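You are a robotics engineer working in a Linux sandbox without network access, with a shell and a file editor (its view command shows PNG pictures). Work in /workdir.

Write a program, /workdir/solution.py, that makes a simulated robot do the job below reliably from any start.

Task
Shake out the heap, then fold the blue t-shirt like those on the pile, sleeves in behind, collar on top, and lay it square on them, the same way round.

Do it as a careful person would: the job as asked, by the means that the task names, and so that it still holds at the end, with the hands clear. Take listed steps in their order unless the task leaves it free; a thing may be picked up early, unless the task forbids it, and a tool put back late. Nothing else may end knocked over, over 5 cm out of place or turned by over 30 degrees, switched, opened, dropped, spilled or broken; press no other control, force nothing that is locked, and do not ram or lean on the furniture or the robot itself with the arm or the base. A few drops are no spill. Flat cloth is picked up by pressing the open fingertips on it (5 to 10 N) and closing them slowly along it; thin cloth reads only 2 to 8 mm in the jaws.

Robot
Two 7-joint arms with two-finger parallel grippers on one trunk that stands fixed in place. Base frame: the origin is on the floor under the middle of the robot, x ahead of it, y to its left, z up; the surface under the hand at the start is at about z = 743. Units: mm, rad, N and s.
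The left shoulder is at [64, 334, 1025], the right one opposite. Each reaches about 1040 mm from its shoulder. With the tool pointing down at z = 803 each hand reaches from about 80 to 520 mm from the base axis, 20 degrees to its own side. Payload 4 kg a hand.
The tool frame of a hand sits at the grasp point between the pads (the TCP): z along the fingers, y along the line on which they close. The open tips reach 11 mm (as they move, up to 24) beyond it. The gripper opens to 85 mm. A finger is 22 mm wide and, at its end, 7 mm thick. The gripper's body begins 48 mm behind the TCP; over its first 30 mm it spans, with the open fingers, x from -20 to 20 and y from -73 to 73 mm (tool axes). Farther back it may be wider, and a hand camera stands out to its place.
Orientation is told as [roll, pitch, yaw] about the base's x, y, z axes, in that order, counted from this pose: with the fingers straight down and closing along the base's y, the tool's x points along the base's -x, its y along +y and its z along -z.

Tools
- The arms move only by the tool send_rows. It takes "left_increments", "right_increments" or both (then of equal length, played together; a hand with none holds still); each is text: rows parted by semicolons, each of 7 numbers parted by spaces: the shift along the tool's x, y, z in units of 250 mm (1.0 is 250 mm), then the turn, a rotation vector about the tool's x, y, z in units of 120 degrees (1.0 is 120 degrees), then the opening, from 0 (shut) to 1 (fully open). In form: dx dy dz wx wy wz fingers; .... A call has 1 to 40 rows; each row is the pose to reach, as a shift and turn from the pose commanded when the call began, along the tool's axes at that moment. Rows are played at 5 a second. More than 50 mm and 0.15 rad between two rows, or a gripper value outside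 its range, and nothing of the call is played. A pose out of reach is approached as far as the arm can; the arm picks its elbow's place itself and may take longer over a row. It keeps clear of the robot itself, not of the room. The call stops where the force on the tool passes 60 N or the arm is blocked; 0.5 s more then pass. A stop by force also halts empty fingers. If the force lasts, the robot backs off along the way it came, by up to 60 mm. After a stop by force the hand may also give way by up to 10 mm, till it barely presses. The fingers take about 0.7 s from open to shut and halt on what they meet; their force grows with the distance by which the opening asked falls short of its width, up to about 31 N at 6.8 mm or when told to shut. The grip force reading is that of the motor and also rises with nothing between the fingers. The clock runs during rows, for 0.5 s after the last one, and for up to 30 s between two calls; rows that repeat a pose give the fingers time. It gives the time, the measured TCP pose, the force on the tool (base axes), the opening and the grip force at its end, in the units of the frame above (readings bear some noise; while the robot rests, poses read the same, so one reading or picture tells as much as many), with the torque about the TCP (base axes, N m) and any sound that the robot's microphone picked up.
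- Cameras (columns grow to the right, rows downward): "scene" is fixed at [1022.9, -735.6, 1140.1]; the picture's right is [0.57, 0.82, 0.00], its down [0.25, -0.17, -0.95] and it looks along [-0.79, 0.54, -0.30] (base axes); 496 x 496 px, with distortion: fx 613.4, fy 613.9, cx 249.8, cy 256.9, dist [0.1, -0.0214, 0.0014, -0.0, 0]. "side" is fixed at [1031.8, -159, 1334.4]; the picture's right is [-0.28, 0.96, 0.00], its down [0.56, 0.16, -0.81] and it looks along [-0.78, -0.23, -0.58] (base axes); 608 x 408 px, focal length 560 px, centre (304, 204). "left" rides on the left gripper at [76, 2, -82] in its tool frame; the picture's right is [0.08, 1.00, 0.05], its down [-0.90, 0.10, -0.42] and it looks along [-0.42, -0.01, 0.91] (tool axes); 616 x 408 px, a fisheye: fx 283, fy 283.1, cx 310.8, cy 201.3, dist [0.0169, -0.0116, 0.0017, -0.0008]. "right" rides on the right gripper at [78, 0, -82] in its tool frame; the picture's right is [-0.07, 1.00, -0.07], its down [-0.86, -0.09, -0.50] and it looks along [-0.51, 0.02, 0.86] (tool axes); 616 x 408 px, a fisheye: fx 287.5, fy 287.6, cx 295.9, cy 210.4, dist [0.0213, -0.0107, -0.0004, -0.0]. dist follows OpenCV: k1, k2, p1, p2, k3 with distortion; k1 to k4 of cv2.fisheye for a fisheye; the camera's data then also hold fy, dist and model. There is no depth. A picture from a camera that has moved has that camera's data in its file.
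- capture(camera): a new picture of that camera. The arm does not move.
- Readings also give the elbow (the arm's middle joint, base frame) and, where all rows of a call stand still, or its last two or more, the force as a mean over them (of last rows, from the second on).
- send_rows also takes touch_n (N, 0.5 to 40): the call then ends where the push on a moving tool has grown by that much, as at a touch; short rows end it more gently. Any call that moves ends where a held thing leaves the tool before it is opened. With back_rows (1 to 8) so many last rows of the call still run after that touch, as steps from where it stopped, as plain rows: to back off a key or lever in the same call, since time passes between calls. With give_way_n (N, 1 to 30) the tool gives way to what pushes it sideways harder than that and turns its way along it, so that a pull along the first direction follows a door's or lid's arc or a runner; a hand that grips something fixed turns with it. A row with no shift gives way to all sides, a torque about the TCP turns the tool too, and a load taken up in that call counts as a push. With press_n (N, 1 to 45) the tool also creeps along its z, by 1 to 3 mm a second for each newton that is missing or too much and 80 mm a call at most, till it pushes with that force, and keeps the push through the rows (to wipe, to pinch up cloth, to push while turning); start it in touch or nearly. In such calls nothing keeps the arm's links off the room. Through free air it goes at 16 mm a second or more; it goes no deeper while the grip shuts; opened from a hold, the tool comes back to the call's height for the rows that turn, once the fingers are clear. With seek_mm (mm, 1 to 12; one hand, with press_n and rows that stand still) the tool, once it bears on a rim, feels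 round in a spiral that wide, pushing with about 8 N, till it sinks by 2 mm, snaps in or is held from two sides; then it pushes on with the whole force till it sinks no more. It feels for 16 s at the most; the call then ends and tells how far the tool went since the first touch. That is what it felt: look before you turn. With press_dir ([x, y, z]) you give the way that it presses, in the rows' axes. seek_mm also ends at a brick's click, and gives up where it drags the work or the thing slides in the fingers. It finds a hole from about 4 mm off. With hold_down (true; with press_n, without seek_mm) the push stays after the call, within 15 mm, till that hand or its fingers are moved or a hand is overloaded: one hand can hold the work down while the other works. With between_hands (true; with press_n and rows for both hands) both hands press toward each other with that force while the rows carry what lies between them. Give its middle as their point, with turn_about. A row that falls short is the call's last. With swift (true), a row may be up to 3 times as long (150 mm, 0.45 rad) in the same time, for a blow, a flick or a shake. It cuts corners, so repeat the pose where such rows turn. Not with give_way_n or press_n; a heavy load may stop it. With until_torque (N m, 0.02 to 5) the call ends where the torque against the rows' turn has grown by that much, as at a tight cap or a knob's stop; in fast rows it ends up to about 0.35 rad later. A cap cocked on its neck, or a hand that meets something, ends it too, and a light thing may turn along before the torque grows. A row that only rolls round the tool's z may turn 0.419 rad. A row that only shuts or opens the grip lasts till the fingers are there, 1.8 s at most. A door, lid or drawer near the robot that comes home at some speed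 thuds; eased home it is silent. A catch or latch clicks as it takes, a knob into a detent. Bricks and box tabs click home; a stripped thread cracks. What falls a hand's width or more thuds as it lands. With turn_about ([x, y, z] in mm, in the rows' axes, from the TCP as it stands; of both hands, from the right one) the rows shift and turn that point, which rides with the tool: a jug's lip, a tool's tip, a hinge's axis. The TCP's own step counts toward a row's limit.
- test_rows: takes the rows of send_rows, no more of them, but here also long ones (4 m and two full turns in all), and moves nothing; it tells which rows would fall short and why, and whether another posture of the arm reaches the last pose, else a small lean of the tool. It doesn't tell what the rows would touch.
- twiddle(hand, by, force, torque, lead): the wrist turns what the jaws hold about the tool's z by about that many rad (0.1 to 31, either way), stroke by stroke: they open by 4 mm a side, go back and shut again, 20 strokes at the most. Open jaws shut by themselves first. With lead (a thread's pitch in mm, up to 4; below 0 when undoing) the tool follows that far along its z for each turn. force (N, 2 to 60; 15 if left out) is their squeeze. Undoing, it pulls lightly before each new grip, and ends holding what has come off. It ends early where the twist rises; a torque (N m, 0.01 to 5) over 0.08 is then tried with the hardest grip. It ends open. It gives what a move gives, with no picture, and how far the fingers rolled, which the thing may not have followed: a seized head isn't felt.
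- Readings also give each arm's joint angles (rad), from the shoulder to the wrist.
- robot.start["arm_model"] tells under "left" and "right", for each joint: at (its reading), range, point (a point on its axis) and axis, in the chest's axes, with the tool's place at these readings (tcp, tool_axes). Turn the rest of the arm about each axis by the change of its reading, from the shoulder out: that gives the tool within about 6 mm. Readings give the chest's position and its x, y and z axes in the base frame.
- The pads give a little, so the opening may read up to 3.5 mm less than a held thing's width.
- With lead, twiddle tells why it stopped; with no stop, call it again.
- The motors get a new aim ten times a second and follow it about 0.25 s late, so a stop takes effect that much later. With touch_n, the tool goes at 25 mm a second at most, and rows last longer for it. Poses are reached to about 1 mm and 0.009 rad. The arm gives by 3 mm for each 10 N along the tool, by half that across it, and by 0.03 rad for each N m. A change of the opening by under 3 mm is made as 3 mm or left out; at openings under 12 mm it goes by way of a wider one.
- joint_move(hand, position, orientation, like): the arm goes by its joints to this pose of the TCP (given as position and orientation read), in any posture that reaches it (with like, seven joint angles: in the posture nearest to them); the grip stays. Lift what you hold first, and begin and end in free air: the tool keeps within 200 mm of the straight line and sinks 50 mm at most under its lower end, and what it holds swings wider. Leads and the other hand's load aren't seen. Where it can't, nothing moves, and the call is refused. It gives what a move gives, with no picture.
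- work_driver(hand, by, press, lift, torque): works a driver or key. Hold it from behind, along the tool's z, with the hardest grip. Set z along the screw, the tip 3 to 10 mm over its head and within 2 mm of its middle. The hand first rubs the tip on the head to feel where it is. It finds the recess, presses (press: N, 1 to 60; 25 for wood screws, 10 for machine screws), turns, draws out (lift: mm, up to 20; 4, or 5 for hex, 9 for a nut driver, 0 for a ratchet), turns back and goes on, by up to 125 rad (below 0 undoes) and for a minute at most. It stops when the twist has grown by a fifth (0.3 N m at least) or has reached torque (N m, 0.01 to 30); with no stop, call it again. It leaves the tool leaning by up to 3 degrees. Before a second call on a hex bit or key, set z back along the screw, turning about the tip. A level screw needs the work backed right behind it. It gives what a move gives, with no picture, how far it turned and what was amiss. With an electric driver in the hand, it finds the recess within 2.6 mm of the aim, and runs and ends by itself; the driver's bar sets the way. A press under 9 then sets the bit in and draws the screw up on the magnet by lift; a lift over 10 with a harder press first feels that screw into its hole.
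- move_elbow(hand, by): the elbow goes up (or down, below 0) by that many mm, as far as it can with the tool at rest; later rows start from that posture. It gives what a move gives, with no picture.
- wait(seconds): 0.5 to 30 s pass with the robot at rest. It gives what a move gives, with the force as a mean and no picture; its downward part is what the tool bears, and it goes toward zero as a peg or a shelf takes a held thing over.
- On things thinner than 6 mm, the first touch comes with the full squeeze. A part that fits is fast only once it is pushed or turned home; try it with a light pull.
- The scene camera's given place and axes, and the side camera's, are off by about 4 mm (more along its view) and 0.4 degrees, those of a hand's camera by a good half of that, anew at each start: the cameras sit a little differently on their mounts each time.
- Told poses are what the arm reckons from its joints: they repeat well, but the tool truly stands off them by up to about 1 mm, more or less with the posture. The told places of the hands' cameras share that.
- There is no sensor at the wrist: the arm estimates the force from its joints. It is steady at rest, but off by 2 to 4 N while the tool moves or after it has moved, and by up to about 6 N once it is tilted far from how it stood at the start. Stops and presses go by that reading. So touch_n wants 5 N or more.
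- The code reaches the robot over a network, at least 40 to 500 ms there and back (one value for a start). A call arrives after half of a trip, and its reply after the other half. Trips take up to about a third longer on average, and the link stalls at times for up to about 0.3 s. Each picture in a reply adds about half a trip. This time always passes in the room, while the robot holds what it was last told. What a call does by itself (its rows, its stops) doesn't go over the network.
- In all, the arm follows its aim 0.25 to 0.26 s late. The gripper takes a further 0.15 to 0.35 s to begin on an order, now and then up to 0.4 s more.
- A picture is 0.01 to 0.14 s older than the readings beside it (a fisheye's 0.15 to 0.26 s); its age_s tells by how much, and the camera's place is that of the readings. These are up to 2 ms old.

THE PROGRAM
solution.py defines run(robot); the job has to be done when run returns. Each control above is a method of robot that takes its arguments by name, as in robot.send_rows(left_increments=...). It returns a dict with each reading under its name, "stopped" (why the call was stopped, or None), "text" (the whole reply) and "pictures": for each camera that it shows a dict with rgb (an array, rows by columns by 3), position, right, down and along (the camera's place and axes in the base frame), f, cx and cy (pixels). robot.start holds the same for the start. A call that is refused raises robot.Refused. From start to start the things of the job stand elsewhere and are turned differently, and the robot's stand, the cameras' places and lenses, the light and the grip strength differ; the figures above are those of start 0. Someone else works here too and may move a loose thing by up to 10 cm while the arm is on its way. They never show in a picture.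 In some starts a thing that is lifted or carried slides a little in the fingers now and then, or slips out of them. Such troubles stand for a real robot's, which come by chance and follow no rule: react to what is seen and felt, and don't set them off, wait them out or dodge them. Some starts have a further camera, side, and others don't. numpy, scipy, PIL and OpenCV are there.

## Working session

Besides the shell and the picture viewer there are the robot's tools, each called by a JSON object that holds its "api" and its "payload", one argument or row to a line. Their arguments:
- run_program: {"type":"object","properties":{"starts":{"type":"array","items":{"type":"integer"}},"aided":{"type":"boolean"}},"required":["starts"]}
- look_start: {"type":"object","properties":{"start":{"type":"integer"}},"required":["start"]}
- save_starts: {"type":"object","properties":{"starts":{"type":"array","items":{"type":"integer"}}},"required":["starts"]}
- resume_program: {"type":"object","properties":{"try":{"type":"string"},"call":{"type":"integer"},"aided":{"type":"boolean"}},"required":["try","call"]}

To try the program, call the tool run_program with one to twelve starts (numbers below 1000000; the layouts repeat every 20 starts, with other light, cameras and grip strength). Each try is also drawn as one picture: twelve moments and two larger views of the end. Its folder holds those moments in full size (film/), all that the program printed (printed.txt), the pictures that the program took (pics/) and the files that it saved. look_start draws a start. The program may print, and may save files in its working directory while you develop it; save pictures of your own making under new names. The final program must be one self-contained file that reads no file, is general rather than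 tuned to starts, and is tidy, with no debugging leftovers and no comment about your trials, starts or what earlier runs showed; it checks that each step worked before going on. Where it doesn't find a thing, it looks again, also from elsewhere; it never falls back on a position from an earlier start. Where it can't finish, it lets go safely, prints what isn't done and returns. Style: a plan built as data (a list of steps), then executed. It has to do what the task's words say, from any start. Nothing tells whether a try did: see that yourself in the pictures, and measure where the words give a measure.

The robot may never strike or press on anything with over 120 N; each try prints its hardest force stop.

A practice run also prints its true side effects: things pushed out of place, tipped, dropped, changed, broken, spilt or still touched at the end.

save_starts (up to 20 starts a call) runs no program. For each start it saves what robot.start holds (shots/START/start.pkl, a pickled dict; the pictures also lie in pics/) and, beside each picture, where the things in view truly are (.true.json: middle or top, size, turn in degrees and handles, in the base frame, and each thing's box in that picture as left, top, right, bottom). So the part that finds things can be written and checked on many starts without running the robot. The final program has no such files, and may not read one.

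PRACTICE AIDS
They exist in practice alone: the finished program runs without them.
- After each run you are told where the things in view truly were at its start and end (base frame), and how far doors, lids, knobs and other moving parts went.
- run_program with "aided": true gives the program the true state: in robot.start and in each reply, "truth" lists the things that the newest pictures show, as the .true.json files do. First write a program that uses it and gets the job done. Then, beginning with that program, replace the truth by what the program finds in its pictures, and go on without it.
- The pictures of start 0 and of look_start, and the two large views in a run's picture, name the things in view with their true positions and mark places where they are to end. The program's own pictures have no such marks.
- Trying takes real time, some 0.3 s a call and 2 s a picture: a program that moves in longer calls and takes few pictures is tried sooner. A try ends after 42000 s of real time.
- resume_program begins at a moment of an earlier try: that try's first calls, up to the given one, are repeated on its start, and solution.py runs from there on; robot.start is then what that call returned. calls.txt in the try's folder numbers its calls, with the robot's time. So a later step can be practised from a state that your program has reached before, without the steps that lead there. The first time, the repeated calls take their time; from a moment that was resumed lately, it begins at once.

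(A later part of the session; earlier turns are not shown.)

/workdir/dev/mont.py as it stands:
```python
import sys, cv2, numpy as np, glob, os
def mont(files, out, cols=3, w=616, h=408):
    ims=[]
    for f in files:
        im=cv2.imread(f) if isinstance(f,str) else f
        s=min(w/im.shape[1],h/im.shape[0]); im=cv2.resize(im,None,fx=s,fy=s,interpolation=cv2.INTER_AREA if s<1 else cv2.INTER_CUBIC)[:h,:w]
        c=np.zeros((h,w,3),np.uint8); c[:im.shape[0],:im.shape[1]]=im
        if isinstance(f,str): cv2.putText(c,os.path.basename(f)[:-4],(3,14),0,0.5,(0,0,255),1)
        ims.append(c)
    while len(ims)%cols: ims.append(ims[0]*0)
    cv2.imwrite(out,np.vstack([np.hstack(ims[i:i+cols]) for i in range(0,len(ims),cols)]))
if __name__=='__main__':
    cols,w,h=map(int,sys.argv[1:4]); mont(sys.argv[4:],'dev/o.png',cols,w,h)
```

```bash
cd /workdir && sed -n 420,830p dev/main.py
```

```text
    def behind_fingers(self, rays):
        axes, half = self.tool.axes, self.tool.gap / 2
        eye, rays = (self.eye - self.tool.p) @ axes, rays @ axes
        hidden = np.zeros(MAP_X.shape, bool)
        for face in (14, -14):
            share = (face - eye[0]) / np.minimum(rays[..., 0], -1e-6)
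            y, z = abs(eye[1] + share * rays[..., 1]), eye[2] + share * rays[..., 2]
            hidden |= (share < 1) & (z < 15) & (y < half + 16 + np.clip(-5 - z, 0, 45)) & ((y > half - 5) | (z < -22))
        return hidden


def mosaic(views):
    """Flattened pictures as one, each cell taken from where it is seen most steeply."""
    weights = [steep[..., None] ** 24 for _, steep in views]
    colour = (sum(view[0] * weight for view, weight in zip(views, weights)) + 1e-30) / (sum(weights) + 1e-30)
    return colour, np.max([steep for _, steep in views], axis=0)


def find_table_edge(colour, steep):
    """The near edge of the table, as a frame whose v runs onto the table."""
    shade = np.log(colour)
    change = np.linalg.norm(np.roll(shade, 2, 0) - np.roll(shade, -2, 0), axis=-1)
    seen = ndimage.binary_erosion(steep > 0, iterations=2)
    y = np.arange(-900, -100, 8.0)
    lines = []
    for x in np.arange(226, 450, 2.0):
        for slope in np.arange(-0.2, 0.2, 0.005):
            cells = to_cell(np.column_stack([x + slope * (y + 500), y]))
            sample = np.sort(change[cells][seen[cells]])
            if len(sample) > 30 and sample[len(sample) * 3 // 10] > 0.06:
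                lines.append((sample[len(sample) * 3 // 10], x, slope))
    if not lines:
        return None
    outermost = max(x for _, x, _ in lines)
    _, x, slope = max(line for line in lines if line[1] > outermost - 16)
    return Frame((x, -500), -np.arctan(slope))


Pile = namedtuple('Pile', 'box top motif')


def find_folded(picture, z):
    """The rectangle and the middle of the motif of a folded shirt whose top is near that height."""
    colour, _ = picture.flatten(z)
    found = []
    cloth = ndimage.binary_fill_holes(ndimage.binary_closing(is_blue(colour), iterations=5))
    for patch in patches(ndimage.binary_opening(cloth, iterations=2), 20000):
        motif = patches(patch & is_motif(colour), 800)
        box = Box(contour(patch), 0.0)
        if motif and area(patch) > 0.82 * box.width * box.length:
            found.append((area(patch) / (box.width * box.length), patch, box, MAP[motif[0]].mean(0)))
    if not found:
        return None
    _, patch, box, motif = max(found, key=lambda entry: entry[0])
    inside = ndimage.binary_erosion(patch, iterations=3)

    def pale_tail(direction):
        """The motif has a pale string, which hangs away from the collar."""
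        u, v = Frame(motif, direction).local(MAP)
        red = colour[..., 0][inside & (abs(u) < 18) & (v < -54) & (v > -95)]
        return np.percentile(red, 95) if len(red) else 0

    return Box(contour(patch), max(box.direction + np.arange(4) * np.pi / 2, key=pale_tail)), motif


Fit = namedtuple('Fit', 'misfit matrix collar')


class Shirt:
    """The shirt as it is seen lying on the table."""

    def __init__(self, mask, colour):
        self.mask = mask
        self.points, self.outline = MAP[mask], contour(mask)
        self.centre = self.points.mean(0)
        self.openness = area(mask) / cv2.contourArea(PATTERN.astype('f4'))
        motif = mask & is_motif(colour)
        self.face_up = area(motif) > 400
        self.motif = MAP[motif].mean(0) if self.face_up else None

    def corners(self):
        disc = cv2.getStructuringElement(cv2.MORPH_ELLIPSE, (35, 35)).astype('f4')
        filled = cv2.filter2D(self.mask.astype('f4'), -1, disc / disc.sum())[to_cell(self.outline)]
        filled = ndimage.gaussian_filter1d(filled, 2.0, mode='wrap')
        sharpest = filled == ndimage.minimum_filter1d(filled, 41, mode='wrap')
        return list(self.outline[sharpest & (filled < max(0.39, filled.min() + 0.04))])

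    def edge_point(self, near, outward):
        """Where the cloth ends on a line through a point."""
        u, v = Frame(near, angle(outward)).local(self.points)
        along = np.sort(v[(abs(u) < 8) & (abs(v) < 70)])
        if len(along) < 4:
            raise Setback('an edge of the shirt is not where it should be')
        return near + outward * (along[-4:].mean() + 1)

    def corner_grip(self, corner):
        """The place, the closing direction and the opening for pinching up a corner."""
        inward = unit(self.points[distance(self.points, corner) < 45].mean(0) - corner)
        return corner + inward * 20, across(inward), 50.0

    def pattern_grip(self, fit, point):
        """The same for a point of the pattern."""
        if point[1] == SHOULDER[1]:
            up = fit.collar.ahead
            return self.edge_point(fit.collar.place(0, point[1] - NECK[1]) + unit(fit.matrix[0]) * point[0], up) - up * 9, up, 38.0
        place = np.array([*point, 1]) @ fit.matrix
        outward = unit(np.array([np.sign(point[0]), -1 if point[1] == HEM[1] else 0]) @ fit.matrix[:2])
        away = distance(self.outline, place)
        near = self.outline[away < away.min() + 50]
        return self.corner_grip(near[np.argmax(near @ outward)])

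    def half_widths(self, frame, side, stations):
        u, v = frame.local(self.points)
        return np.array([np.max(side * u[abs(v - station) < 12], initial=0) for station in stations])

    def find_collar(self, matrix):
        """The frame in which the pattern's collar and shoulders best match the outline."""
        top = resample(PATTERN, 4)
        top = top[top[:, 1] > 405] - NECK
        miss = np.ones(MAP_X.shape)
        miss[to_cell(self.outline)] = 0
        miss = np.minimum(ndimage.distance_transform_edt(miss) * CELL, 12)
        guess = np.array([*NECK, 1]) @ matrix
        near = self.outline[np.argsort(distance(self.outline, guess))[:70]]
        found = []
        for direction in angle(matrix[1]) + np.arange(-0.4, 0.41, 0.04):
            axes = Frame((0, 0), direction)
            spots = np.vstack([near + axes.ahead * v for v in range(-6, 7, 2)])
            mean = miss[to_cell(spots[:, None] + top @ np.array([axes.left, axes.ahead]))].mean(1)
            mean += (distance(spots, guess) / 40) ** 2
            found.append((mean.min(), Frame(spots[mean.argmin()], direction)))
        return min(found, key=lambda entry: entry[0])[1]

    def fit(self):
        """The affine map from the pattern to the table that suits the outline best."""
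        tree = cKDTree(self.outline)
        model = resample(PATTERN, 10)
        lifted = np.column_stack([model, np.ones(len(model))])
        trust = np.where(abs(model[:, 0]) > 156, 0.2, 1.0)
        fits = []
        for direction in np.arange(0, 2 * np.pi, 0.4):
            up = heading(direction)
            matrix = np.vstack([-across(up), up, self.centre - 225 * up])
            for i in range(40):
                miss, nearest = tree.query(lifted @ matrix)
                target, weight = self.outline[nearest], trust / (1 + (miss / max(8, 40 - 2 * i)) ** 2)
                if i < 20:
                    middle, aim = (np.average(p, axis=0, weights=weight) for p in (model, target))
                    m = (model - middle).T @ ((target - aim) * weight[:, None])
                    right = unit([m[0, 0] + m[1, 1], m[0, 1] - m[1, 0]])
                    matrix = np.vstack([right, across(right), aim - middle @ np.vstack([right, across(right)])])
                else:
                    root = np.sqrt(weight)[:, None]
                    matrix = np.linalg.lstsq(lifted * root, target * root, rcond=None)[0]
            misfit = np.average(np.minimum(miss, 30), weights=trust) + 20 * abs(np.linalg.svd(matrix[:2])[1] - 1).sum()
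            if self.face_up:
                misfit += distance(self.motif, np.array([*MOTIF, 1]) @ matrix) / 15
            else:
                matrix[0] *= -1
            fits.append((misfit, matrix))
        misfit, matrix = min(fits, key=lambda entry: entry[0])
        return Fit(misfit, matrix, self.find_collar(matrix))


# ---------------------------------------------------------------- the job

class Job:
    def __init__(self, robot):
        self.arms = Arms(robot)
        self.table, self.expected = NOMINAL_TABLE, SEARCH_SPOTS[1]
        self.table_edge = self.pile = self.seat = self.shirt = self.body = self.packet = None
        self.stackings = 0
        self.count = 0  # DEV

    def snap(self, *cameras):  # DEV
        for c in cameras:  # DEV
            if c in self.arms.robot.start['pictures']: self.arms.robot.capture(camera=c)  # DEV
    def stage(self, tag, frame):  # DEV
        r = self.arms.robot.capture(camera='right')  # DEV
        for t in r.get('truth') or []:  # DEV
            if t['name'] == 'blue t-shirt': note('  T', tag, [[int(v) for v in (*frame.local(np.array(c[:2])), c[2] - self.seat)] for c in t['own_corners'] + [t['neck'], self.arms.pose['right'].tips]], t['top_z'] - self.seat)  # DEV
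    def keep(self, name, pictures):  # DEV
        self.count += 1  # DEV
        cams = [dict(p.camera, tool=(p.tool.p, p.tool.axes), gap=p.tool.gap, truth=p.truth) for p in pictures]  # DEV
        pickle.dump((cams, self.table), open(f'{name}{self.count:02d}.pkl', 'wb'))  # DEV
        for t in pictures[-1].truth or []:  # DEV
            if t['name'] == 'blue t-shirt': note(' truth', name, self.count, [[int(v) for v in c] for c in t['own_corners'] + [t['neck']]], t['lies_open'], t['top_z'])  # DEV

    # Looking.

    def look(self, spot):
        """Takes a picture from above a spot, with the left hand out of the way."""
        arms = self.arms
        home = arms.shoulder['right'][:2]
        bearing = arms.bearing('right', np.array(spot))
        spot = home + heading(bearing) * np.clip(distance(spot, home) - 40, 340, 800)
        aside = np.maximum(arms.shoulder['left'][:2] + (400, -40), (0, spot[1] + 240))
        arms.move({'left': arms.reach('left', at(aside, self.table + 300), gap=OPEN),
                   'right': arms.reach('right', at(spot, self.table + 330), lean=heading(bearing) * 0.35, gap=OPEN)}, rest=1)
        for hand in HANDS:
            arms.untwist(hand)
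        return Picture(arms)

    def view_pile(self, spot, z):
        """Measures the folded shirt on top near a spot; the shift of its motif between two views gives its height."""
        pictures = [self.look(spot), self.look(spot - np.array([0, 160]))]
        views = [find_folded(picture, z) for picture in pictures]
        self.last_views = pictures  # DEV
        if not all(views):
            return None
        a, b = ((motif - picture.eye[:2]) / (z - picture.eye[2]) for (_, motif), picture in zip(views, pictures))
        top = z + (views[1][1] - views[0][1]) @ (a - b) / ((a - b) @ (a - b))
        view = find_folded(pictures[0], top)
        if view: note('pile', view[0].origin, np.degrees(view[0].direction), view[0].width, view[0].length, top, np.array(view[0].local(view[1])))  # DEV
        return view and Pile(view[0], top, view[1])

    def check_pile(self):
        """Follows the pile if it has been moved, and tells whether its top is bare."""
        old = self.pile
        seen = self.view_pile(old.box.origin, old.top)
        if seen and distance(seen.box.origin, old.box.origin) > 30:
            seen = self.view_pile(seen.box.origin, old.top)
        bare = bool(seen) and max(abs(seen.top - old.top), abs(seen.box.width - old.box.width),
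                                  abs(seen.box.length - old.box.length)) < 10
        if bare:
            self.pile = seen
        return bare

    def survey(self, height=6.0):
        """Looks at the shirt until all of its outline has been seen from well above."""
        spots = [self.expected, *SEARCH_SPOTS]
        allowed = self.table_edge.local(MAP)[1] > -30
        off_board = (self.pile.box.beyond(MAP) > BOARD_RIM + 14) & (self.table_edge.local(MAP)[1] > 10)
        views, shirt = [], None
        pictures = []  # DEV
        while spots and len(views) < 9:
            picture = self.look(spots.pop(0))
            views.append(picture.flatten(self.table + height, self.pile))
            pictures.append(picture)  # DEV
            colour, steep = mosaic(views)
            motif = ndimage.binary_dilation(is_motif(colour) & off_board, iterations=2)
            found = patches(ndimage.binary_fill_holes(is_blue(colour) | motif) & allowed, 3000)
            if found:
                shirt = Shirt(found[0], colour)
                outline = shirt.outline[self.pile.box.beyond(shirt.outline) > BOARD_RIM]
                quality = ndimage.minimum_filter(steep, 7)[to_cell(outline)]
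                spots = []
                if len(outline) and quality.min() < 0.88:
                    worst = outline[np.argmin(quality)]
                    spots = [worst + unit(shirt.centre - worst) * 70]
        self.keep('map', pictures)  # DEV
        if not shirt:
            raise Setback('the shirt is not on the table')
        self.shirt, self.expected = shirt, shirt.centre
        return shirt

    def overhang(self):
        """How far cloth reaches beyond the top face of the pile, with each edge seen from straight above."""
        box, beyond = self.pile.box, []
        pictures = []  # DEV
        for side in (1, -1):
            picture = self.look(box.place(side * (box.width / 2 + 15), side * (box.length / 2 + 15)))
            pictures.append(picture)  # DEV
            for cloth in patches(is_blue(picture.flatten(self.seat)[0]) & (box.beyond(MAP) < 100), 3000)[:1]:
                u, v = box.local(contour(cloth))
                beyond += [max(side * u) - box.width / 2, max(side * v) - box.length / 2]
        note('overhang', np.array(beyond)); self.keep('rim', pictures)  # DEV
        return max(beyond, default=np.inf)

    def feel(self, spot, highest, lowest):
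        """The height of what lies under a spot."""
        def station(z):
            return {'right': self.arms.reach('right', at(spot, z))}
        self.arms.move(station(highest + 60), station(highest), rest=2)
        if not self.arms.move(station(lowest), step=4, touch_n=6):
            raise Setback('no surface was felt')
        height = self.arms.pose['right'].tips[2] - 0.3
        self.arms.move(station(height + 100))
        return height

    # Taking hold and laying down.

    def clear_of_pile(self, pose):
        ring = np.arange(12) * np.pi / 6
        x, y, z = pose.axes.T
        hull = np.vstack([pose.p - back * z + np.outer(np.cos(ring) * deep, x) + np.outer(np.sin(ring) * (wide + share * pose.gap), y)
                          for back, deep, wide, share in HAND_SECTIONS])
        away = self.pile.box.beyond(hull[:, :2])
        return not np.any((away < 20) & (hull[:, 2] < self.seat + 5) | (away < BOARD_RIM + 2) & (hull[:, 2] < self.table + 12))

    def grasp_pose(self, hand, spot, closing, gap, slack=1.57, swing=0.0, splay=0.0):
        """Both fingertips on the table, closing within slack of a direction, with room to swing the wrist later."""
        bearing = self.arms.bearing(hand, spot)
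        middle = bearing - np.clip(swing / 2, -0.6, 0.6)
        options = []
        for off in np.linspace(-slack, slack, 17):
            for turn in {centre + wrap(angle(closing) + np.pi / 2 + off - centre, np.pi) for centre in (bearing, middle)}:
                for tilt in np.arange(splay, 1.1, 0.04):
                    pose = Pose(np.zeros(3), heading(turn) * tilt, turn, gap)
                    pose = pose.shifted(at(spot, self.table - PRESS[hand]) - pose.tips)
                    if self.arms.reaches(hand, pose):
                        if self.clear_of_pile(pose):
                            sideways = tilt * np.sin(turn - bearing)
                            wound = max(0, abs(turn + swing - bearing) - 2.0)
                            options.append((off ** 2 + tilt ** 2 + 6 * sideways ** 2 + 2 * wound ** 2, pose))
                        break
        if not options:
            raise Setback('the cloth cannot be reached')
        return min(options, key=lambda option: option[0])[1]

    def pair_poses(self, left, right):
        """Poses of both hands for two grips."""
        facing = facing_of(left[0], right[0])
        if abs(facing - 0.2) > 1.92 or distance(left[0], right[0]) < 160:
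            raise Setback('the hands would be in each other\'s way')
        poses = {hand: self.grasp_pose(hand, *grip, swing=FACING - facing) for hand, grip in zip(HANDS, (left, right))}
        if not self.arms.can_move(raised(poses, 70), poses):
            raise Setback('the arms would be in each other\'s way')
        note('pair', left[0], right[0], np.degrees(facing), *[f'({np.linalg.norm(q.lean):.2f} {q.turn:.2f})' for q in poses.values()])  # DEV
        return poses

    def room_for(self, outline, length):
        """A frame, at the left hand's grip, in which an outline lies on free table and in that hand's reach."""
        axes = Frame((0, 0), FACING)
        grid = np.meshgrid(np.arange(NEAREST_X, 600, 5), self.pile.box.origin[1] - np.arange(100, 600, 5))
        spots = np.stack(grid, -1).reshape(-1, 2)
        cloth = spots[:, None] + np.vstack([outline, outline + (0, 80)]) @ np.array([axes.left, axes.ahead])
        room = np.minimum(self.pile.box.beyond(cloth) - BOARD_RIM, self.table_edge.local(cloth)[1] - 8).min(1)
        reach = np.maximum(*(distance(spots + axes.ahead * s, self.arms.shoulder['left'][:2]) for s in (0, length)))
        best = np.argmin((reach / 900) ** 12 + 0.5 * np.exp(-room / 20))
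        note('room', spots[best], reach[best], room[best])  # DEV
        return Frame(spots[best], FACING)

    def shake(self, poses):
        self.arms.move(poses)
        self.arms.play({hand: [pose.shifted(UP * -depth) for depth in (65, 0, 65, 0, 30)]
                        for hand, pose in poses.items()}, swift=True)

    def trail(self):
        """Lifts and shakes what the right hand holds, and draws it out on the table, its lowest end to the left."""
        arms = self.arms
        track = self.room_for(resample(np.array([(60, -90), (60, 90), (-420, 90), (-420, -90)]), 20), 0)

        def station(u, height, tilt):
            spot = track.place(u, 0)
            return {'right': arms.reach('right', at(spot, self.table + height), lean=heading(arms.bearing('right', spot)) * tilt)}
        held = arms.pose['right']
        arms.move({'right': arms.reach('right', at(held.tips, max(held.tips[2], self.table + 200)), held.turn)})
        self.shake(station(-60, 620, 0.9))
        arms.move(station(0, 480, 0.7), station(-440, 30, 0.1))
        arms.let_go('right')
        self.expected = track.place(-250, 0)

    def lay_out(self, poses, hold):
        """Lifts the shirt with both hands, pulls it taut, shakes it and lays it down toward the robot."""
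        arms = self.arms
        outline = hanging_outline(hold or BY_HEM)
        track = self.room_for(outline, outline[:, 1].max() - 25)
        arms.pinch(poses)
        pair = Pair(arms)

        def station(v, height, gap=0.0):
            return pair.at(track.place(-pair.width / 2, v), self.table + height, FACING, gap)
        left = arms.pose['left'].tips[:2]
        uncrossed = Frame(left + track.ahead * max(0, LIFTING_X - left[0]), min(pair.facing, 0.9))
        arms.move(pair.at(uncrossed.place(-pair.width / 2, 0), self.table + 170, uncrossed.direction), station(240, 460), rest=2)
        if hold and hold.left[1] == SHOULDER[1]:
            pair.width = max(pair.width, 2 * SHOULDER[0]) + 7
        else:
            # The left hand rests, so that it feels the first light pull.
            slack, pull, widest = np.array(arms.reading['left_force'][:2]), 0.0, min(pair.width + 150, 500)
            while pull < TAUT and pair.width < widest:
                pair.width += 20 if pull < TAUT / 3 else 11
                arms.move({'right': station(240, 460)['right']})
                pull = (slack - arms.reading['left_force'][:2]) @ track.left
                note('pull', pair.width, pull, arms.reading['left_force'], arms.reading['left_grasp_force'])  # DEV
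            self.shake(station(240, 460))
        far = max(v for v in range(0, 511, 10) if v <= 240 or track.place(-pair.width, v)[0] < 990 and all(
            distance(track.place(u, v), arms.shoulder[hand][:2]) < 975 for hand, u in zip(HANDS, (0, -pair.width))))
        note('width', pair.width, far)  # DEV
        arms.move(station(far, 435), station(200, 178), station(45, 24), station(0, 10))
        arms.release(station(0, 10, 36), station(-8, 40, 36), station(-8, 85, 36))
        self.expected = track.place(-pair.width / 2, 200)
        return track.origin, track.place(-pair.width, 0)

    def stroke(self, start, end):
        """Draws the right fingertips just above two flat layers, to turn back cloth that lies folded on them."""
        arms = self.arms
        way = unit(end - start)
        first, last = (self.grasp_pose('right', spot, across(way), 20.0, slack=0.5) for spot in (start, end))
        last = arms.reach('right', last.tips, first.turn, max(first.lean, last.lean, key=np.linalg.norm), first.gap)
        first, last = ({'right': pose.shifted(UP * (PRESS['right'] + 7))} for pose in (first, last))
        arms.move(raised(first, 70), raised(first, 20), rest=1)
        arms.move(first, first, last, last, raised(last, 70), step=20)

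    def take_corner(self):
        """Pinches, with the right hand, the corner of the shirt that stands out farthest."""
        shirt = self.shirt
        for corner in sorted(shirt.corners(), key=lambda c: -distance(c, shirt.centre)):
            if self.table_edge.local(corner)[1] > 15:
                try:
                    pose = self.grasp_pose('right', *shirt.corner_grip(corner))
                except Setback:
                    continue
                return self.arms.pinch({'right': pose})
        inner = shirt.points[np.argmin(distance(shirt.points, shirt.centre))]
        return self.arms.pinch({'right': self.grasp_pose('right', inner, (0, 1), 60.0)})

    def take_off_pile(self):
        spot = self.pile.box.origin
        height = self.feel(spot, self.seat + 60, self.table - 5)
```

```bash
cd /workdir && sed -n 830,1200p dev/main.py
```

```text
        height = self.feel(spot, self.seat + 60, self.table - 5)
        self.arms.pinch({'right': self.arms.reach('right', at(spot, height), gap=50.0)})

    def put_down(self):
        """Lays down whatever is still held and lifts the hands clear."""
        arms = self.arms
        arms.gripping = ()
        held = [hand for hand in HANDS if arms.holds(hand)]
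        for hand in HANDS:
            if hand not in held[-1:]:
                arms.let_go(hand)
                aside = arms.shoulder[hand][:2] + ((400, -40) if hand == 'left' else (350, -450))
                arms.move({hand: arms.reach(hand, at(aside, self.table + 300), gap=OPEN)})
        if 'right' in held:
            arms.gripping = ('right',)
            self.trail()
        elif held:
            track = self.room_for(hanging_outline(HOLDS[1]), 380)
            arms.move(*({'left': arms.reach('left', at(track.place(-20, v), self.table + height))} for v, height in ((330, 480), (60, 30))))
            arms.let_go('left')

    # Choosing how to spread the shirt.

    def lies_ready(self, fit, tries):
        """Whether the shirt is flat on its front with the collar near; after a few tries, drooping sleeves will do."""
        shirt = self.shirt
        up = unit(fit.matrix[1])
        body = Frame(np.array([0, 200, 1]) @ fit.matrix, angle(up))
        aside, ahead = body.local(fit.collar.origin)
        self.body = Frame(body.place(aside / 2, ahead - NECK[1]), body.direction)
        hem, waist, sleeve = np.minimum(*(shirt.half_widths(self.body, side, (30, 200, SLEEVE_GRIP)) for side in (1, -1)))
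        note('fit', self.count, fit.misfit, shirt.openness, shirt.face_up, np.degrees(angle(-up)), aside, hem, waist, sleeve)  # DEV
        slack = np.clip(tries - 1, 0, 2)
        return (fit.misfit < 5.0 + 0.3 * slack and abs(aside) < 10 + 2 * slack and sleeve > (150 if slack else 175)
                and min(hem, waist) > 135 and shirt.openness > 0.89 and not shirt.face_up and abs(wrap(angle(-up) - FACING)) < 0.25)

    def candidate_grips(self, fit, history):
        """Pairs of grips, the most promising first, each with its hold if the pattern is recognised."""
        shirt = self.shirt
        holds = [hold for hold, _ in history]
        for hold in HOLDS:
            uses = len(list(takewhile(lambda used: used == hold, holds[::-1]))) if hold == BY_SHOULDERS else holds.count(hold)
            if fit.misfit < hold.misfit * 0.84 ** uses and shirt.openness > 0.63:
                try:
                    yield [shirt.pattern_grip(fit, point) for point in hold[:2]], hold
                except Setback:
                    continue
        if holds.count(None) > 4:
            return
        corners = [c for c in shirt.corners() if self.table_edge.local(c)[1] > 10]
        pairs = list(permutations(corners, 2))
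        if not history:
            pairs = sorted((p for p in pairs if distance(*p) > 280), key=lambda p: -distance(*p))
        else:
            last = history[-1][1]
            hem_wide = [200 < distance(*places) < 310 for _, places in history]
            if hem_wide[-1] and not any(hem_wide[-2:-1]):
                pairs.sort(key=lambda p: distance(p, last).sum())
            else:
                pairs = [p for p in pairs if distance(p, last).max() > 90]
                if holds.count(None) == 3:
                    pairs.sort(key=lambda p: -(p[0] + p[1]) @ heading(FACING))
                else:
                    pairs.sort(key=lambda p: distance(p[0], last[0]))
                    pairs.sort(key=lambda p: 2 * distance(p, last[0]).min() + abs(distance(*p) - 290)
                               + 100 * abs(wrap(angle(p[1] - p[0]) - FACING, np.pi)))
        for pair in pairs[:10]:
            yield [shirt.corner_grip(corner) for corner in pair], None

    # Folding.

    def fold_over(self, grip, start, end, outward, height):
        """Pinches the cloth with the right hand and lays it over in an arc from start to end."""
        arms = self.arms
        arms.pinch({'right': self.grasp_pose('right', *grip, slack=0.5)})
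        held = arms.pose['right']
        radius = distance(start, end) / 2
        swing = -1.7 * wrap(held.turn + np.pi / 2 - angle(outward), np.pi)
        way = []
        for t in np.linspace(0, 1, max(5, int(radius / 16)) + 1):
            spot = start + (end - start) * (1 - np.cos(np.pi * t)) / 2
            z = self.table + 0.5 * radius * np.sin(np.pi * t) + 12 + t * (height - 12)
            way.append({'right': arms.reach('right', at(spot, z), held.turn + swing * t, held.lean + outward * 0.5 * t)})
        arms.move(*way)
        opened = arms.pose['right']._replace(gap=40.0)
        arms.release({'right': opened}, {'right': opened.shifted(at(outward * -20, 70))})

    def fold_sleeve(self, side, v, line, height):
        """Lays what lies beyond the fold line at v onto the back."""
        body = self.body
        outward = body.left * side
        edge = self.shirt.edge_point(body.place(side * self.shirt.half_widths(body, side, [v])[0], v), outward)
        spot, over = edge - outward * 23, side * body.local(edge)[0] - line
        note('sleeve', v, over)  # DEV
        self.fold_over((spot, unit(outward - body.ahead * 0.25), 30.0), spot,
                       spot + body.ahead * 3 - outward * max(2 * over + 0.8 * height - 75, over + 12), outward, height)

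    def fold_corner(self, side, corner, line):
        """Lays a corner of the hem onto the back."""
        body = self.body
        outward = body.left * side
        spot, over = self.shirt.edge_point(corner + body.ahead * 20, outward), side * body.local(corner)[0] - line
        hem = body.local(self.shirt.edge_point(body.place(0, 10), -body.ahead))[1]
        inset = max(5, BOARD_RIM + 34 - self.pile.box.beyond(spot))
        note('corner', over, hem, inset)  # DEV
        self.fold_over((spot - outward * inset, outward, 34.0), spot - outward * (inset + 13),
                       body.place(side * (max(line - over - 19, -2) + inset), hem + 27), outward, 16)

    def narrow_pair(self, spots, closing, gap):
        """Poses for both hands close together, the left one leaning away from the right."""
        return {hand: self.grasp_pose(hand, spot, closing, gap, slack=0.2, splay=splay)
                for hand, spot, splay in zip(HANDS, spots, (SPLAY, 0.0))}

    # The steps of the plan.

    def look_around(self):
        pictures = []
        for spot in SEARCH_SPOTS:
            pictures.append(self.look(spot))
            view = len(pictures) > 2 and find_folded(pictures[-1], self.table + 40)
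            rough = view and self.view_pile(view[0].origin, self.table + 40)
            self.pile = rough and self.view_pile(rough.box.origin, rough.top)
            if self.pile:
                break
        else:
            raise Setback('no pile of folded shirts was found')
        self.keep('all', pictures + self.last_views)  # DEV
        colour, steep = mosaic([picture.flatten(self.table) for picture in pictures])
        cloth = is_blue(colour) & WORK_AREA
        self.table_edge = find_table_edge(colour, steep) or Frame((MAP_X[cloth].min() - 40, 0), 0.0)
        bare = (ndimage.distance_transform_edt(~cloth & (steep > 0.7)) * CELL > 100) & (self.table_edge.local(MAP)[1] > 80)
        if not bare.any():
            raise Setback('there is no free place on the table')
        spots = MAP[bare]
        self.table = self.feel(spots[np.argmin(distance(spots, SEARCH_SPOTS[1]))], NOMINAL_TABLE + 30, NOMINAL_TABLE - 40)
        self.seat = self.feel(self.pile.box.origin, self.pile.top + 35, self.pile.top - 20)
        self.overhang()  # DEV
        note('table', self.table, self.seat, self.table_edge.origin, self.table_edge.direction)  # DEV

    def shake_out(self):
        bare = self.check_pile()
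        try:
            self.survey(height=12)
            self.take_corner()
        except Setback:
            if bare or self.arms.gripping:
                raise
            self.take_off_pile()
        self.trail()

    def spread(self):
        history, turned_over = [], False
        for _ in range(16):
            self.check_pile()
            fit = self.survey().fit()
            # Turning the shirt over rolls its collar, which one more laying puts right.
            if self.lies_ready(fit, [hold for hold, _ in history].count(BY_SHOULDERS)) and not turned_over:
                return
            if turned_over and fit.misfit > 6.5:
                track = Frame(np.mean(history[-1][1], axis=0), FACING)
                self.stroke(track.place(0, 70), track.place(0, -55))
                fit = self.survey().fit()
                note('stroked', self.count, fit.misfit)  # DEV
            for grips, hold in self.candidate_grips(fit, history):
                try:
                    poses = self.pair_poses(*grips)
                except Setback:
                    continue
                note('HOLD', hold and HOLDS.index(hold), len(history))  # DEV
                history.append((hold, self.lay_out(poses, hold)))
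                turned_over = self.shirt.face_up and hold and hold[:2] == BY_SHOULDERS[:2]
                break
            else:
                note('HOLD trail')  # DEV
                self.take_corner()
                self.trail()
                history, turned_over = [], False
        raise Setback('the shirt does not come to lie flat')

    def fold_side(self, side, height):
        line = self.pile.box.width / 2 - 1
        stations = np.arange(196, 400, 20)
        tapered, strokes = False, 0
        for _ in range(8):
            body = self.body
            u, v = body.local(self.shirt.points)
            corner = np.argmax(np.where(v < 185, side * u - 0.3 * v, -np.inf))
            over = self.shirt.half_widths(body, side, stations) - line
            other_side = self.shirt.half_widths(body, -side, (100, 150, 200))
            note('side', side, self.shirt.half_widths(body, side, np.arange(30, 391, 40)))  # DEV
            if over.min() < -22:
                break
            try:
                if over[stations == SLEEVE_GRIP] > 50:
                    self.fold_sleeve(side, SLEEVE_GRIP, line, height)
                elif side * u[corner] - line < 42 and not tapered and strokes < 2:
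                    # A corner that came over with the sleeve is turned back, to be folded in far enough.
                    note('stroke', side * u[corner])  # DEV
                    self.stroke(body.place(-side * 10, 32), body.place(side * 145, 32))
                    strokes += 1
                elif side * u[corner] - line > 20:
                    self.fold_corner(side, self.shirt.points[corner], line - TAPER)
                    tapered = True
                elif over.max() > 30:
                    self.fold_sleeve(side, min(stations[over.argmax()], 370), line, height + 5)
                else:
                    return
            except Slip:
                note('SLIP')  # DEV
                self.arms.let_go('right')
            dragged = np.median(other_side - self.survey().half_widths(body, -side, (100, 150, 200)))
            self.body = Frame(body.place(side * dragged, 0), body.direction)
            note('dragged', dragged)  # DEV
        raise Setback('a side is not folded straight')

    def fold_hem(self):
        arms, body, shirt = self.arms, self.body, self.shirt
        left, right = (shirt.half_widths(body, side, (20, 50, 300, 375)) for side in (1, -1))
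        lower, upper = ((left - right) / 2).reshape(2, 2).mean(1)
        neck = Frame(np.mean([shirt.edge_point(body.place(upper + u, 405), body.ahead) for u in (-25, 25)], axis=0), angle(-body.ahead))
        spots = [shirt.edge_point(body.place(lower - u, 10), neck.ahead) - neck.ahead * 23 for u in NARROW]
        arms.pinch(self.narrow_pair(spots, neck.ahead, 32.0))
        pair = Pair(arms, SPLAY)
        start, end = pair.centre, neck.place(np.mean(NARROW), 44)

        def station(share, height, gap=0.0):
            return pair.at(start + (end - start) * share, self.table + height,
                           pair.facing + wrap(neck.direction - pair.facing) * share, gap)
        arms.move(station(0.045, 40), station(0.12, 80), station(0.24, 115), station(0.4, 130), station(0.6, 112),
                  station(0.82, 72), station(1, 38), step=36)
        arms.release(station(1, 38, 36), station(1.04, 100, 36))
        self.expected = neck.place(0, 105)

    def inspect(self):
        shirt, others = self.survey(height=14), self.pile.box
        packet = self.packet = Box(shirt.outline, angle(-self.body.ahead))
        note('packet', packet.origin, np.degrees(wrap(packet.direction - self.body.direction, np.pi)), packet.width, packet.length, area(shirt.mask) / packet.width / packet.length); self.stage('hem', packet)  # DEV
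        if abs(packet.width - others.width - 7) > 17 or abs(packet.length - others.length - 6) > 15:
            raise Setback('the folded shirt is not the size of the others')
        if area(shirt.mask) < 0.8 * packet.width * packet.length:
            raise Setback('the folded shirt is not square')

    def stack(self):
        arms, packet = self.arms, self.packet
        if not self.check_pile():
            raise Setback('the top of the pile is not bare')
        # The leaning left hand gathers more cloth, so it starts nearer to the fold.
        spots = [self.shirt.edge_point(packet.place(u, packet.length / 2), packet.ahead) - packet.ahead * inset
                 for u, inset in zip(NARROW, (14, 18))]
        arms.pinch(self.narrow_pair(spots, packet.ahead, 48.0), toward=-packet.ahead)
        pair, box = Pair(arms, SPLAY), self.pile.box
        track = Frame(box.place(np.mean(NARROW), 32 - box.length / 2), box.direction - 0.02)

        def station(v, height, gap=0.0):
            return pair.at(track.place(0, v), self.seat + height, track.direction, gap)
        # Hanging by its fold, the shirt turns its front away; drawn in over the pile's far edge, it lies down smooth.
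        arms.move(*(pair.at(pair.centre - packet.ahead * back, self.table + height, pair.facing)
                    for back, height in ((25, 70), (130, 175), (140, 275))), station(226, 230), station(226, 167), step=33, rest=1)
        self.stage('above', box)  # DEV
        arms.move(station(181, 156), station(21, 34), station(0, 16), step=22)
        self.stage('laid', box)  # DEV
        arms.release(station(0, 16, 30), rest=2)
        self.stackings += 1
        arms.move(station(-43, 16, 30), station(-43, 120, 30), step=25)

    def verify(self):
        box = self.pile.box
        seen = self.view_pile(box.origin, self.seat + 22)
        self.keep('top', self.last_views); self.snap('scene')  # DEV
        if not seen or seen.top < self.pile.top + 12:
            raise Setback('the shirt does not lie folded on the pile')
        note('motif', np.array(box.local(seen.motif)), np.array(box.local(seen.box.origin)), np.degrees(wrap(seen.box.direction - box.direction, np.pi / 2)), box.beyond(seen.box.points).max())  # DEV
        leeway = min(2 * (self.stackings - 1), 6)
        aside, ahead = box.local(seen.motif)[0], (seen.motif - self.pile.motif) @ box.ahead
        if self.overhang() > 18 + leeway:
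            raise Setback('the shirt sticks out over the pile')
        if abs(aside) > 15 + leeway or not -10 < ahead < 40 or abs(wrap(seen.box.direction - box.direction, np.pi / 2)) > 0.12:
            raise Setback('the shirt does not lie square on the pile')


def hanging_outline(hold):
    """The outline that a shirt laid out from a hold will have, counted from the left hand's grip."""
    outline, inset = resample(PATTERN, 15), 0
    if hold.left[1] != SHOULDER[1]:
        outline[:, 0], inset = np.clip(outline[:, 0], -185, 185), 15
    u, v = Frame(hold.left, facing_of(np.array(hold.left), hold.right)).local(outline)
    return np.column_stack([u + inset, v * np.sign(v.mean()) - 22])


# What is to be done, by which action with which arguments, to which step a setback leads back,
# and until what time on the robot's clock, in s, going back is worth it.
Step = namedtuple('Step', 'what action arguments back_to until', defaults=[3600])
PLAN = [
    Step('find the pile and the table', Job.look_around, (), 0, 300),
    Step('shake out the heap', Job.shake_out, (), 1),
    Step('spread the shirt on its front', Job.spread, (), 2),
    Step('fold in the first sleeve', Job.fold_side, (-1, 17), 2),
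    Step('fold in the second sleeve', Job.fold_side, (1, 25), 2),
    Step('fold the hem up to the collar', Job.fold_hem, (), 1),
    Step('see that it is folded like the others', Job.inspect, (), 1),
    Step('lay it on the pile, collar on top', Job.stack, (), 1),
    Step('see that it lies square and flat', Job.verify, (), 1, 2400),
]
MOST_SETBACKS = 40
PLAN = [step._replace(until=min(step.until, 480 if step.until == 2400 else 800)) for step in PLAN]  # DEV


def run(robot):
    job = Job(robot)
    index = setbacks = 0
    while index < len(PLAN):
        step = PLAN[index]
        note('STEP', step.what)  # DEV
        try:
            step.action(job, *step.arguments)
            index += 1
        except (Setback, robot.Refused) as trouble:
            print(f'Could not {step.what}: {trouble}.')
            note('SETBACK', trouble); job.snap('scene', 'side')  # DEV
            for _ in range(3):
                try:
                    job.put_down()
                    break
                except (Setback, robot.Refused) as more:
                    print(f'While letting go: {more}.')
            setbacks += 1
            if setbacks >= MOST_SETBACKS or job.arms.reading['clock'] > step.until:
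                print('Not done: ' + '; '.join(rest.what for rest in PLAN[index:]) + '.')
                return
            index = step.back_to
    print('The shirt lies folded on the pile.')
```

```bash
cd /workdir && ls; ls dev; ls -d */03[5-8]_* 2>/dev/null | head -50; cat dev/top.py; cat dev/tv.py; cat dev/sd.py; cat dev/pk.py
```

```text
__pycache__
dev
pics
runs
shots
solution.py
start0
base.py
crop.py
data.py
dbg.py
e1.py
e10.py
e2.py
e3.py
e4.py
e5.py
e6.py
e7.py
e8.py
e9.py
fake.py
fit.py
fold.py
geo.py
h.py
job.py
k2.py
lg.sh
ln.py
main.py
main_016.py
main_017.py
main_019.py
main_023.py
main_027.py
main_032.py
main_035.py
main_036.py
maps.py
mk.sh
mont.py
o.png
o1.png
ov0.png
ov1.png
overview.py
pk.py
real.py
sd.py
sl.py
sub.py
sum.sh
sv.py
t1.py
t2.py
t3.py
t4.py
t5.py
t6.py
t7.py
t8.py
t9.py
top.py
tv.py
uv.py
vs.py
x1.py
x2.py
x3.py
x4.py
x5.py
x6.py
x7.py
x8.py
zoom.py
runs/035_start100
runs/035_start102
runs/035_start103
runs/035_start105
runs/035_start106
runs/035_start107
runs/035_start110
runs/035_start111
runs/035_start113
runs/035_start114
runs/035_start115
runs/035_start119
runs/036_start106
runs/036_start111
runs/036_start121
runs/036_start124
runs/036_start125
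runs/036_start128
runs/036_start129
runs/036_start130
runs/036_start132
runs/036_start136
runs/036_start137
runs/036_start138
runs/037_start136
runs/038_start140
runs/038_start142
runs/038_start143
runs/038_start147
runs/038_start148
runs/038_start149
runs/038_start151
runs/038_start153
runs/038_start154
runs/038_start155
runs/038_start156
runs/038_start159
"""top.py pkl... : true state of the stacked shirt in the pile's frame"""
import sys,pickle,json,numpy as np
sys.path.insert(0,'/workdir/dev')
from main import Frame
def pile_frame(f):
    n=int(f.split('start')[1].split('/')[0])%20
    T=[t for t in json.load(open(f'/workdir/shots/{n}/pics/000_left.true.json'))['things'] if t['name'].startswith('folded')][0]
    return Frame(T['centre'][:2],np.radians(T['yaw']+90)),T
if __name__=='__main__':
  for f in sys.argv[1:]:
    cams,table=pickle.load(open(f,'rb')); fr,T=pile_frame(f)
    t=[t for t in cams[0]['truth'] if t['name']=='blue t-shirt'][0]
    L=lambda p: [int(round(v)) for v in fr.local(np.array(p[:2]))]
    print(f[5:-4],'box',[L(c) for c in t['corners']],'own',[L(c) for c in t['own_corners']],'N',L(t['neck']),'top',int(t['top_z']-table-49),t['lies_open'])
  if len(sys.argv)==2: print(t,T)
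"""tv.py COLS SIZE pkl... : top views of the pile, in the pile's frame (1 px = 300/SIZE mm)"""
import sys,pickle,numpy as np,cv2
sys.path.insert(0,'/workdir/dev')
from top import pile_frame
from mont import mont
def view(f,S,z=None):
    cams,table=pickle.load(open(f,'rb')); fr,T=pile_frame(f); c=cams[0]
    g=(np.arange(S)-S/2)*-320/S; V,U=np.meshgrid(g,g,indexing='ij')
    P=fr.origin+U[...,None]*fr.left+V[...,None]*fr.ahead
    rays=np.dstack([P,np.full(U.shape,table+(z or 75))])-c['position']
    x,y,d=(rays@c[k] for k in('right','down','along')); off=np.hypot(x,y)+1e-9; th=np.arctan2(off,d)
    s=th*np.polyval([*c['dist'][::-1],1],th**2)/off
    im=cv2.remap(c['rgb'][...,::-1],(c['f']*x*s+c['cx']).astype('f4'),(c['fy']*y*s+c['cy']).astype('f4'),cv2.INTER_CUBIC).copy()
    px=lambda u,v:(int(S/2-u*S/320),int(S/2-v*S/320))
    cv2.rectangle(im,px(94.5,114.5),px(-94.5,-114.5),(0,255,0),1)
    for t in c.get('truth') or []:
        if t['name']=='blue t-shirt':
            for n,p in zip('hhssN',t['own_corners']+[t['neck']]): cv2.putText(im,n,tuple(np.add(px(*fr.local(np.array(p[:2]))),(-4,4))),0,0.45,(0,255,255),1)
    cv2.putText(im,f[5:-4].replace('_start',':'),(3,14),0,0.5,(0,0,255),1)
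    return im
if __name__=='__main__':
    S=int(sys.argv[2]); mont([view(f,S) for f in sys.argv[3:]],'/workdir/dev/o.png',int(sys.argv[1]),S,S)
import glob,re,sys,numpy as np
for f in sorted(sum((glob.glob(f'/workdir/runs/{p}*/log.txt') for p in sys.argv[1:]),[])):
    out=''
    for l in open(f):
        if l.startswith('STEP fold in'): out+='\n'+f.split('/')[3].replace('_start',':')+' '
        elif l.startswith('side'):
            a=np.array(re.search(r'\[(.*)\]',l).group(1).split(),float).round().astype(int)
            out+=f'{a[[0,2,4,6,8]].tolist()} ' if not out.endswith(':'+f.split('start')[1].split('/')[0]+' ') else f'{l.split()[1]:>2} '
        elif l.startswith(('sleeve','corner')): out+=l[0].upper()+str(int(float(l.split()[2 if l[0]=='s' else 1])))+' '
        elif l.startswith('stroke '): out+='STROKE '
        elif l.startswith('packet'): out+=' P '+' '.join(l.split()[-3:])
    print(out,end='')
print()
"""pk.py COLS SIZE rundirs... : face-down packets in the packet frame, beside the stacked result"""
import sys,pickle,glob,numpy as np,cv2
sys.path.insert(0,'/workdir/dev')
import main as m
from mont import mont
from top import pile_frame
def warp(c,fr,z,S):
    g=(np.arange(S)-S/2)*-320/S; V,U=np.meshgrid(g,g,indexing='ij')
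    P=fr.origin+U[...,None]*fr.left+V[...,None]*fr.ahead
    rays=np.dstack([P,np.full(U.shape,z)])-c['position']
    x,y,d=(rays@c[k] for k in('right','down','along')); off=np.hypot(x,y)+1e-9; th=np.arctan2(off,d)
    s=th*np.polyval([*c['dist'][::-1],1],th**2)/off
    im=cv2.remap(c['rgb'][...,::-1],(c['f']*x*s+c['cx']).astype('f4'),(c['fy']*y*s+c['cy']).astype('f4'),cv2.INTER_CUBIC).copy()
    return im,P
out=[]
S=int(sys.argv[2])
px=lambda u,v:(int(S/2-u*S/320),int(S/2-v*S/320))
for d in sys.argv[3:]:
  for top in sorted(glob.glob(d+'/top*.pkl')):
    n=int(top[-6:-4]); f=f'{d}/map{n-1:02d}.pkl'
    cams,table=pickle.load(open(f,'rb')); c=cams[0]
    t=[t for t in c['truth'] if t['name']=='blue t-shirt'][0]
    fr=m.Frame(t['centre'][:2],0.5); im,P=warp(c,fr,table+14,S)
    col=(im[...,::-1]+6.)/np.median(np.vstack([im[:10].reshape(-1,3),im[:,-10:].reshape(-1,3)])[:,::-1]+6.,0)
    from scipy import ndimage
    lab,_=ndimage.label(ndimage.binary_fill_holes(m.is_blue(col))); mask=lab==lab[S//2,S//2]
    fr=m.Box(P[mask],0.5); im,P=warp(c,fr,table+14,S)
    cv2.rectangle(im,px(fr.width/2,fr.length/2),px(-fr.width/2,-fr.length/2),(0,255,0),1)
    for nme,p in zip('hhssN',t['own_corners']+[t['neck']]): cv2.putText(im,nme,tuple(np.add(px(*fr.local(np.array(p[:2]))),(-4,4))),0,0.45,(0,255,255),1)
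    cv2.putText(im,d[-12:],(3,14),0,0.5,(0,0,255),1)
    import tv
    out+= [im[::-1].copy(),tv.view(top,S)]
mont(out,'/workdir/dev/o.png',int(sys.argv[1]),S,S)
```

```bash
cd /workdir && python3 dev/pk.py 6 300 runs/038_start* && python3 dev/top.py runs/038*/top*.pkl; grep -h -E "^(overhang|motif)" runs/038*/log.txt | head -70
```

```text
038_start140/top27 box [[-69, -122], [-84, 82], [92, 80], [85, -122]] own [[61, 70], [-13, 59], [44, 9], [12, -3]] N [2, 82] top 35 0.27
038_start142/top22 box [[83, -111], [-87, -121], [-97, 72], [68, 92]] own [[31, 84], [-43, 75], [55, 7], [-5, -5]] N [-19, 87] top 36 0.26
038_start143/top35 box [[88, -120], [-92, -110], [-84, 88], [75, 87]] own [[52, 65], [-23, 70], [-58, 17], [8, -24]] N [6, 85] top 42 0.28
038_start148/top18 box [[85, -108], [-88, -116], [-107, 84], [78, 82]] own [[31, 66], [-33, 74], [38, 47], [29, -29]] N [-27, 92] top 42 0.27
038_start151/top20 box [[-77, -103], [-76, 104], [97, 92], [82, -111]] own [[97, 92], [-31, 85], [-71, -13], [44, 14]] N [-12, 103] top 34 0.27
038_start153/top17 box [[92, -109], [-87, -100], [-106, 74], [95, 94]] own [[102, 85], [-28, 65], [17, 35], [9, -13]] N [0, 95] top 36 0.3
038_start153/top33 box [[94, -105], [-91, -113], [-87, 94], [108, 73]] own [[80, 87], [-33, 82], [30, 27], [22, -9]] N [-23, 99] top 36 0.29
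038_start155/top31 box [[98, -101], [-86, -116], [-103, 88], [109, 83]] own [[109, 77], [-19, 59], [-9, 10], [23, 6]] N [-26, 91] top 37 0.3
038_start159/top35 box [[79, -118], [-89, -107], [-88, 82], [80, 86]] own [[10, 67], [-42, 87], [52, 3], [-28, -34]] N [0, 89] top 35 0.26
overhang [2.9 6.8 2.4 2.9]
motif [  4.5 -22. ] [  2.8 -11.6] -1.75 14.74
overhang [ 8.2  6.1  2.1 19.7]
overhang [2.1 5.2 3.  2.7]
motif [ -8.2 -22.6] [-4.  -7.1] -4.49 11.42
overhang [ 2.5  7.2  8.7 16.2]
overhang [2.  7.6 0.8 1.6]
motif [  2.6 -18.6] [ 2.9 -9.7] 3.12 14.45
overhang [18.3  6.   3.2 16.4]
overhang [0. 5. 2. 2.]
overhang [2.1 5.4 2.4 2.8]
motif [-15.1 -14.8] [-11.4  -7.2] -0.50 14.38
overhang [ 3.2  6.  19.5 12.1]
overhang [3.3 4.6 2.2 1.8]
overhang [2.7 5.4 2.2 3.3]
motif [  5.5 -11.9] [ 9.5 -2.3] 0.84 13.32
overhang [22.3  4.8  1.9  6. ]
overhang [1.5 6.8 2.2 0.2]
motif [  1.  -18.5] [ 3. -5.] -0.70 16.40
overhang [24.   6.8 17.3 10.7]
motif [ -8.  -14.8] [ 9.4 -2.8] -3.37 18.95
overhang [26.9  7.8  6.2 10.5]
overhang [1.7 8.3 1.7 1.7]
overhang [1.5 5.6 3.2 1.2]
motif [-11.   -7.2] [ 3.7 -4.8] -4.81 17.37
overhang [20.9  6.2 17.7 10.7]
overhang [3.2 6.4 1.7 3.4]
overhang [1.6 4.8 2.2 0.4]
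motif [  0.1 -25. ] [ 4.3 -8.4] -0.05 5.06
overhang [8.7 4.8 1.4 9.4]
```

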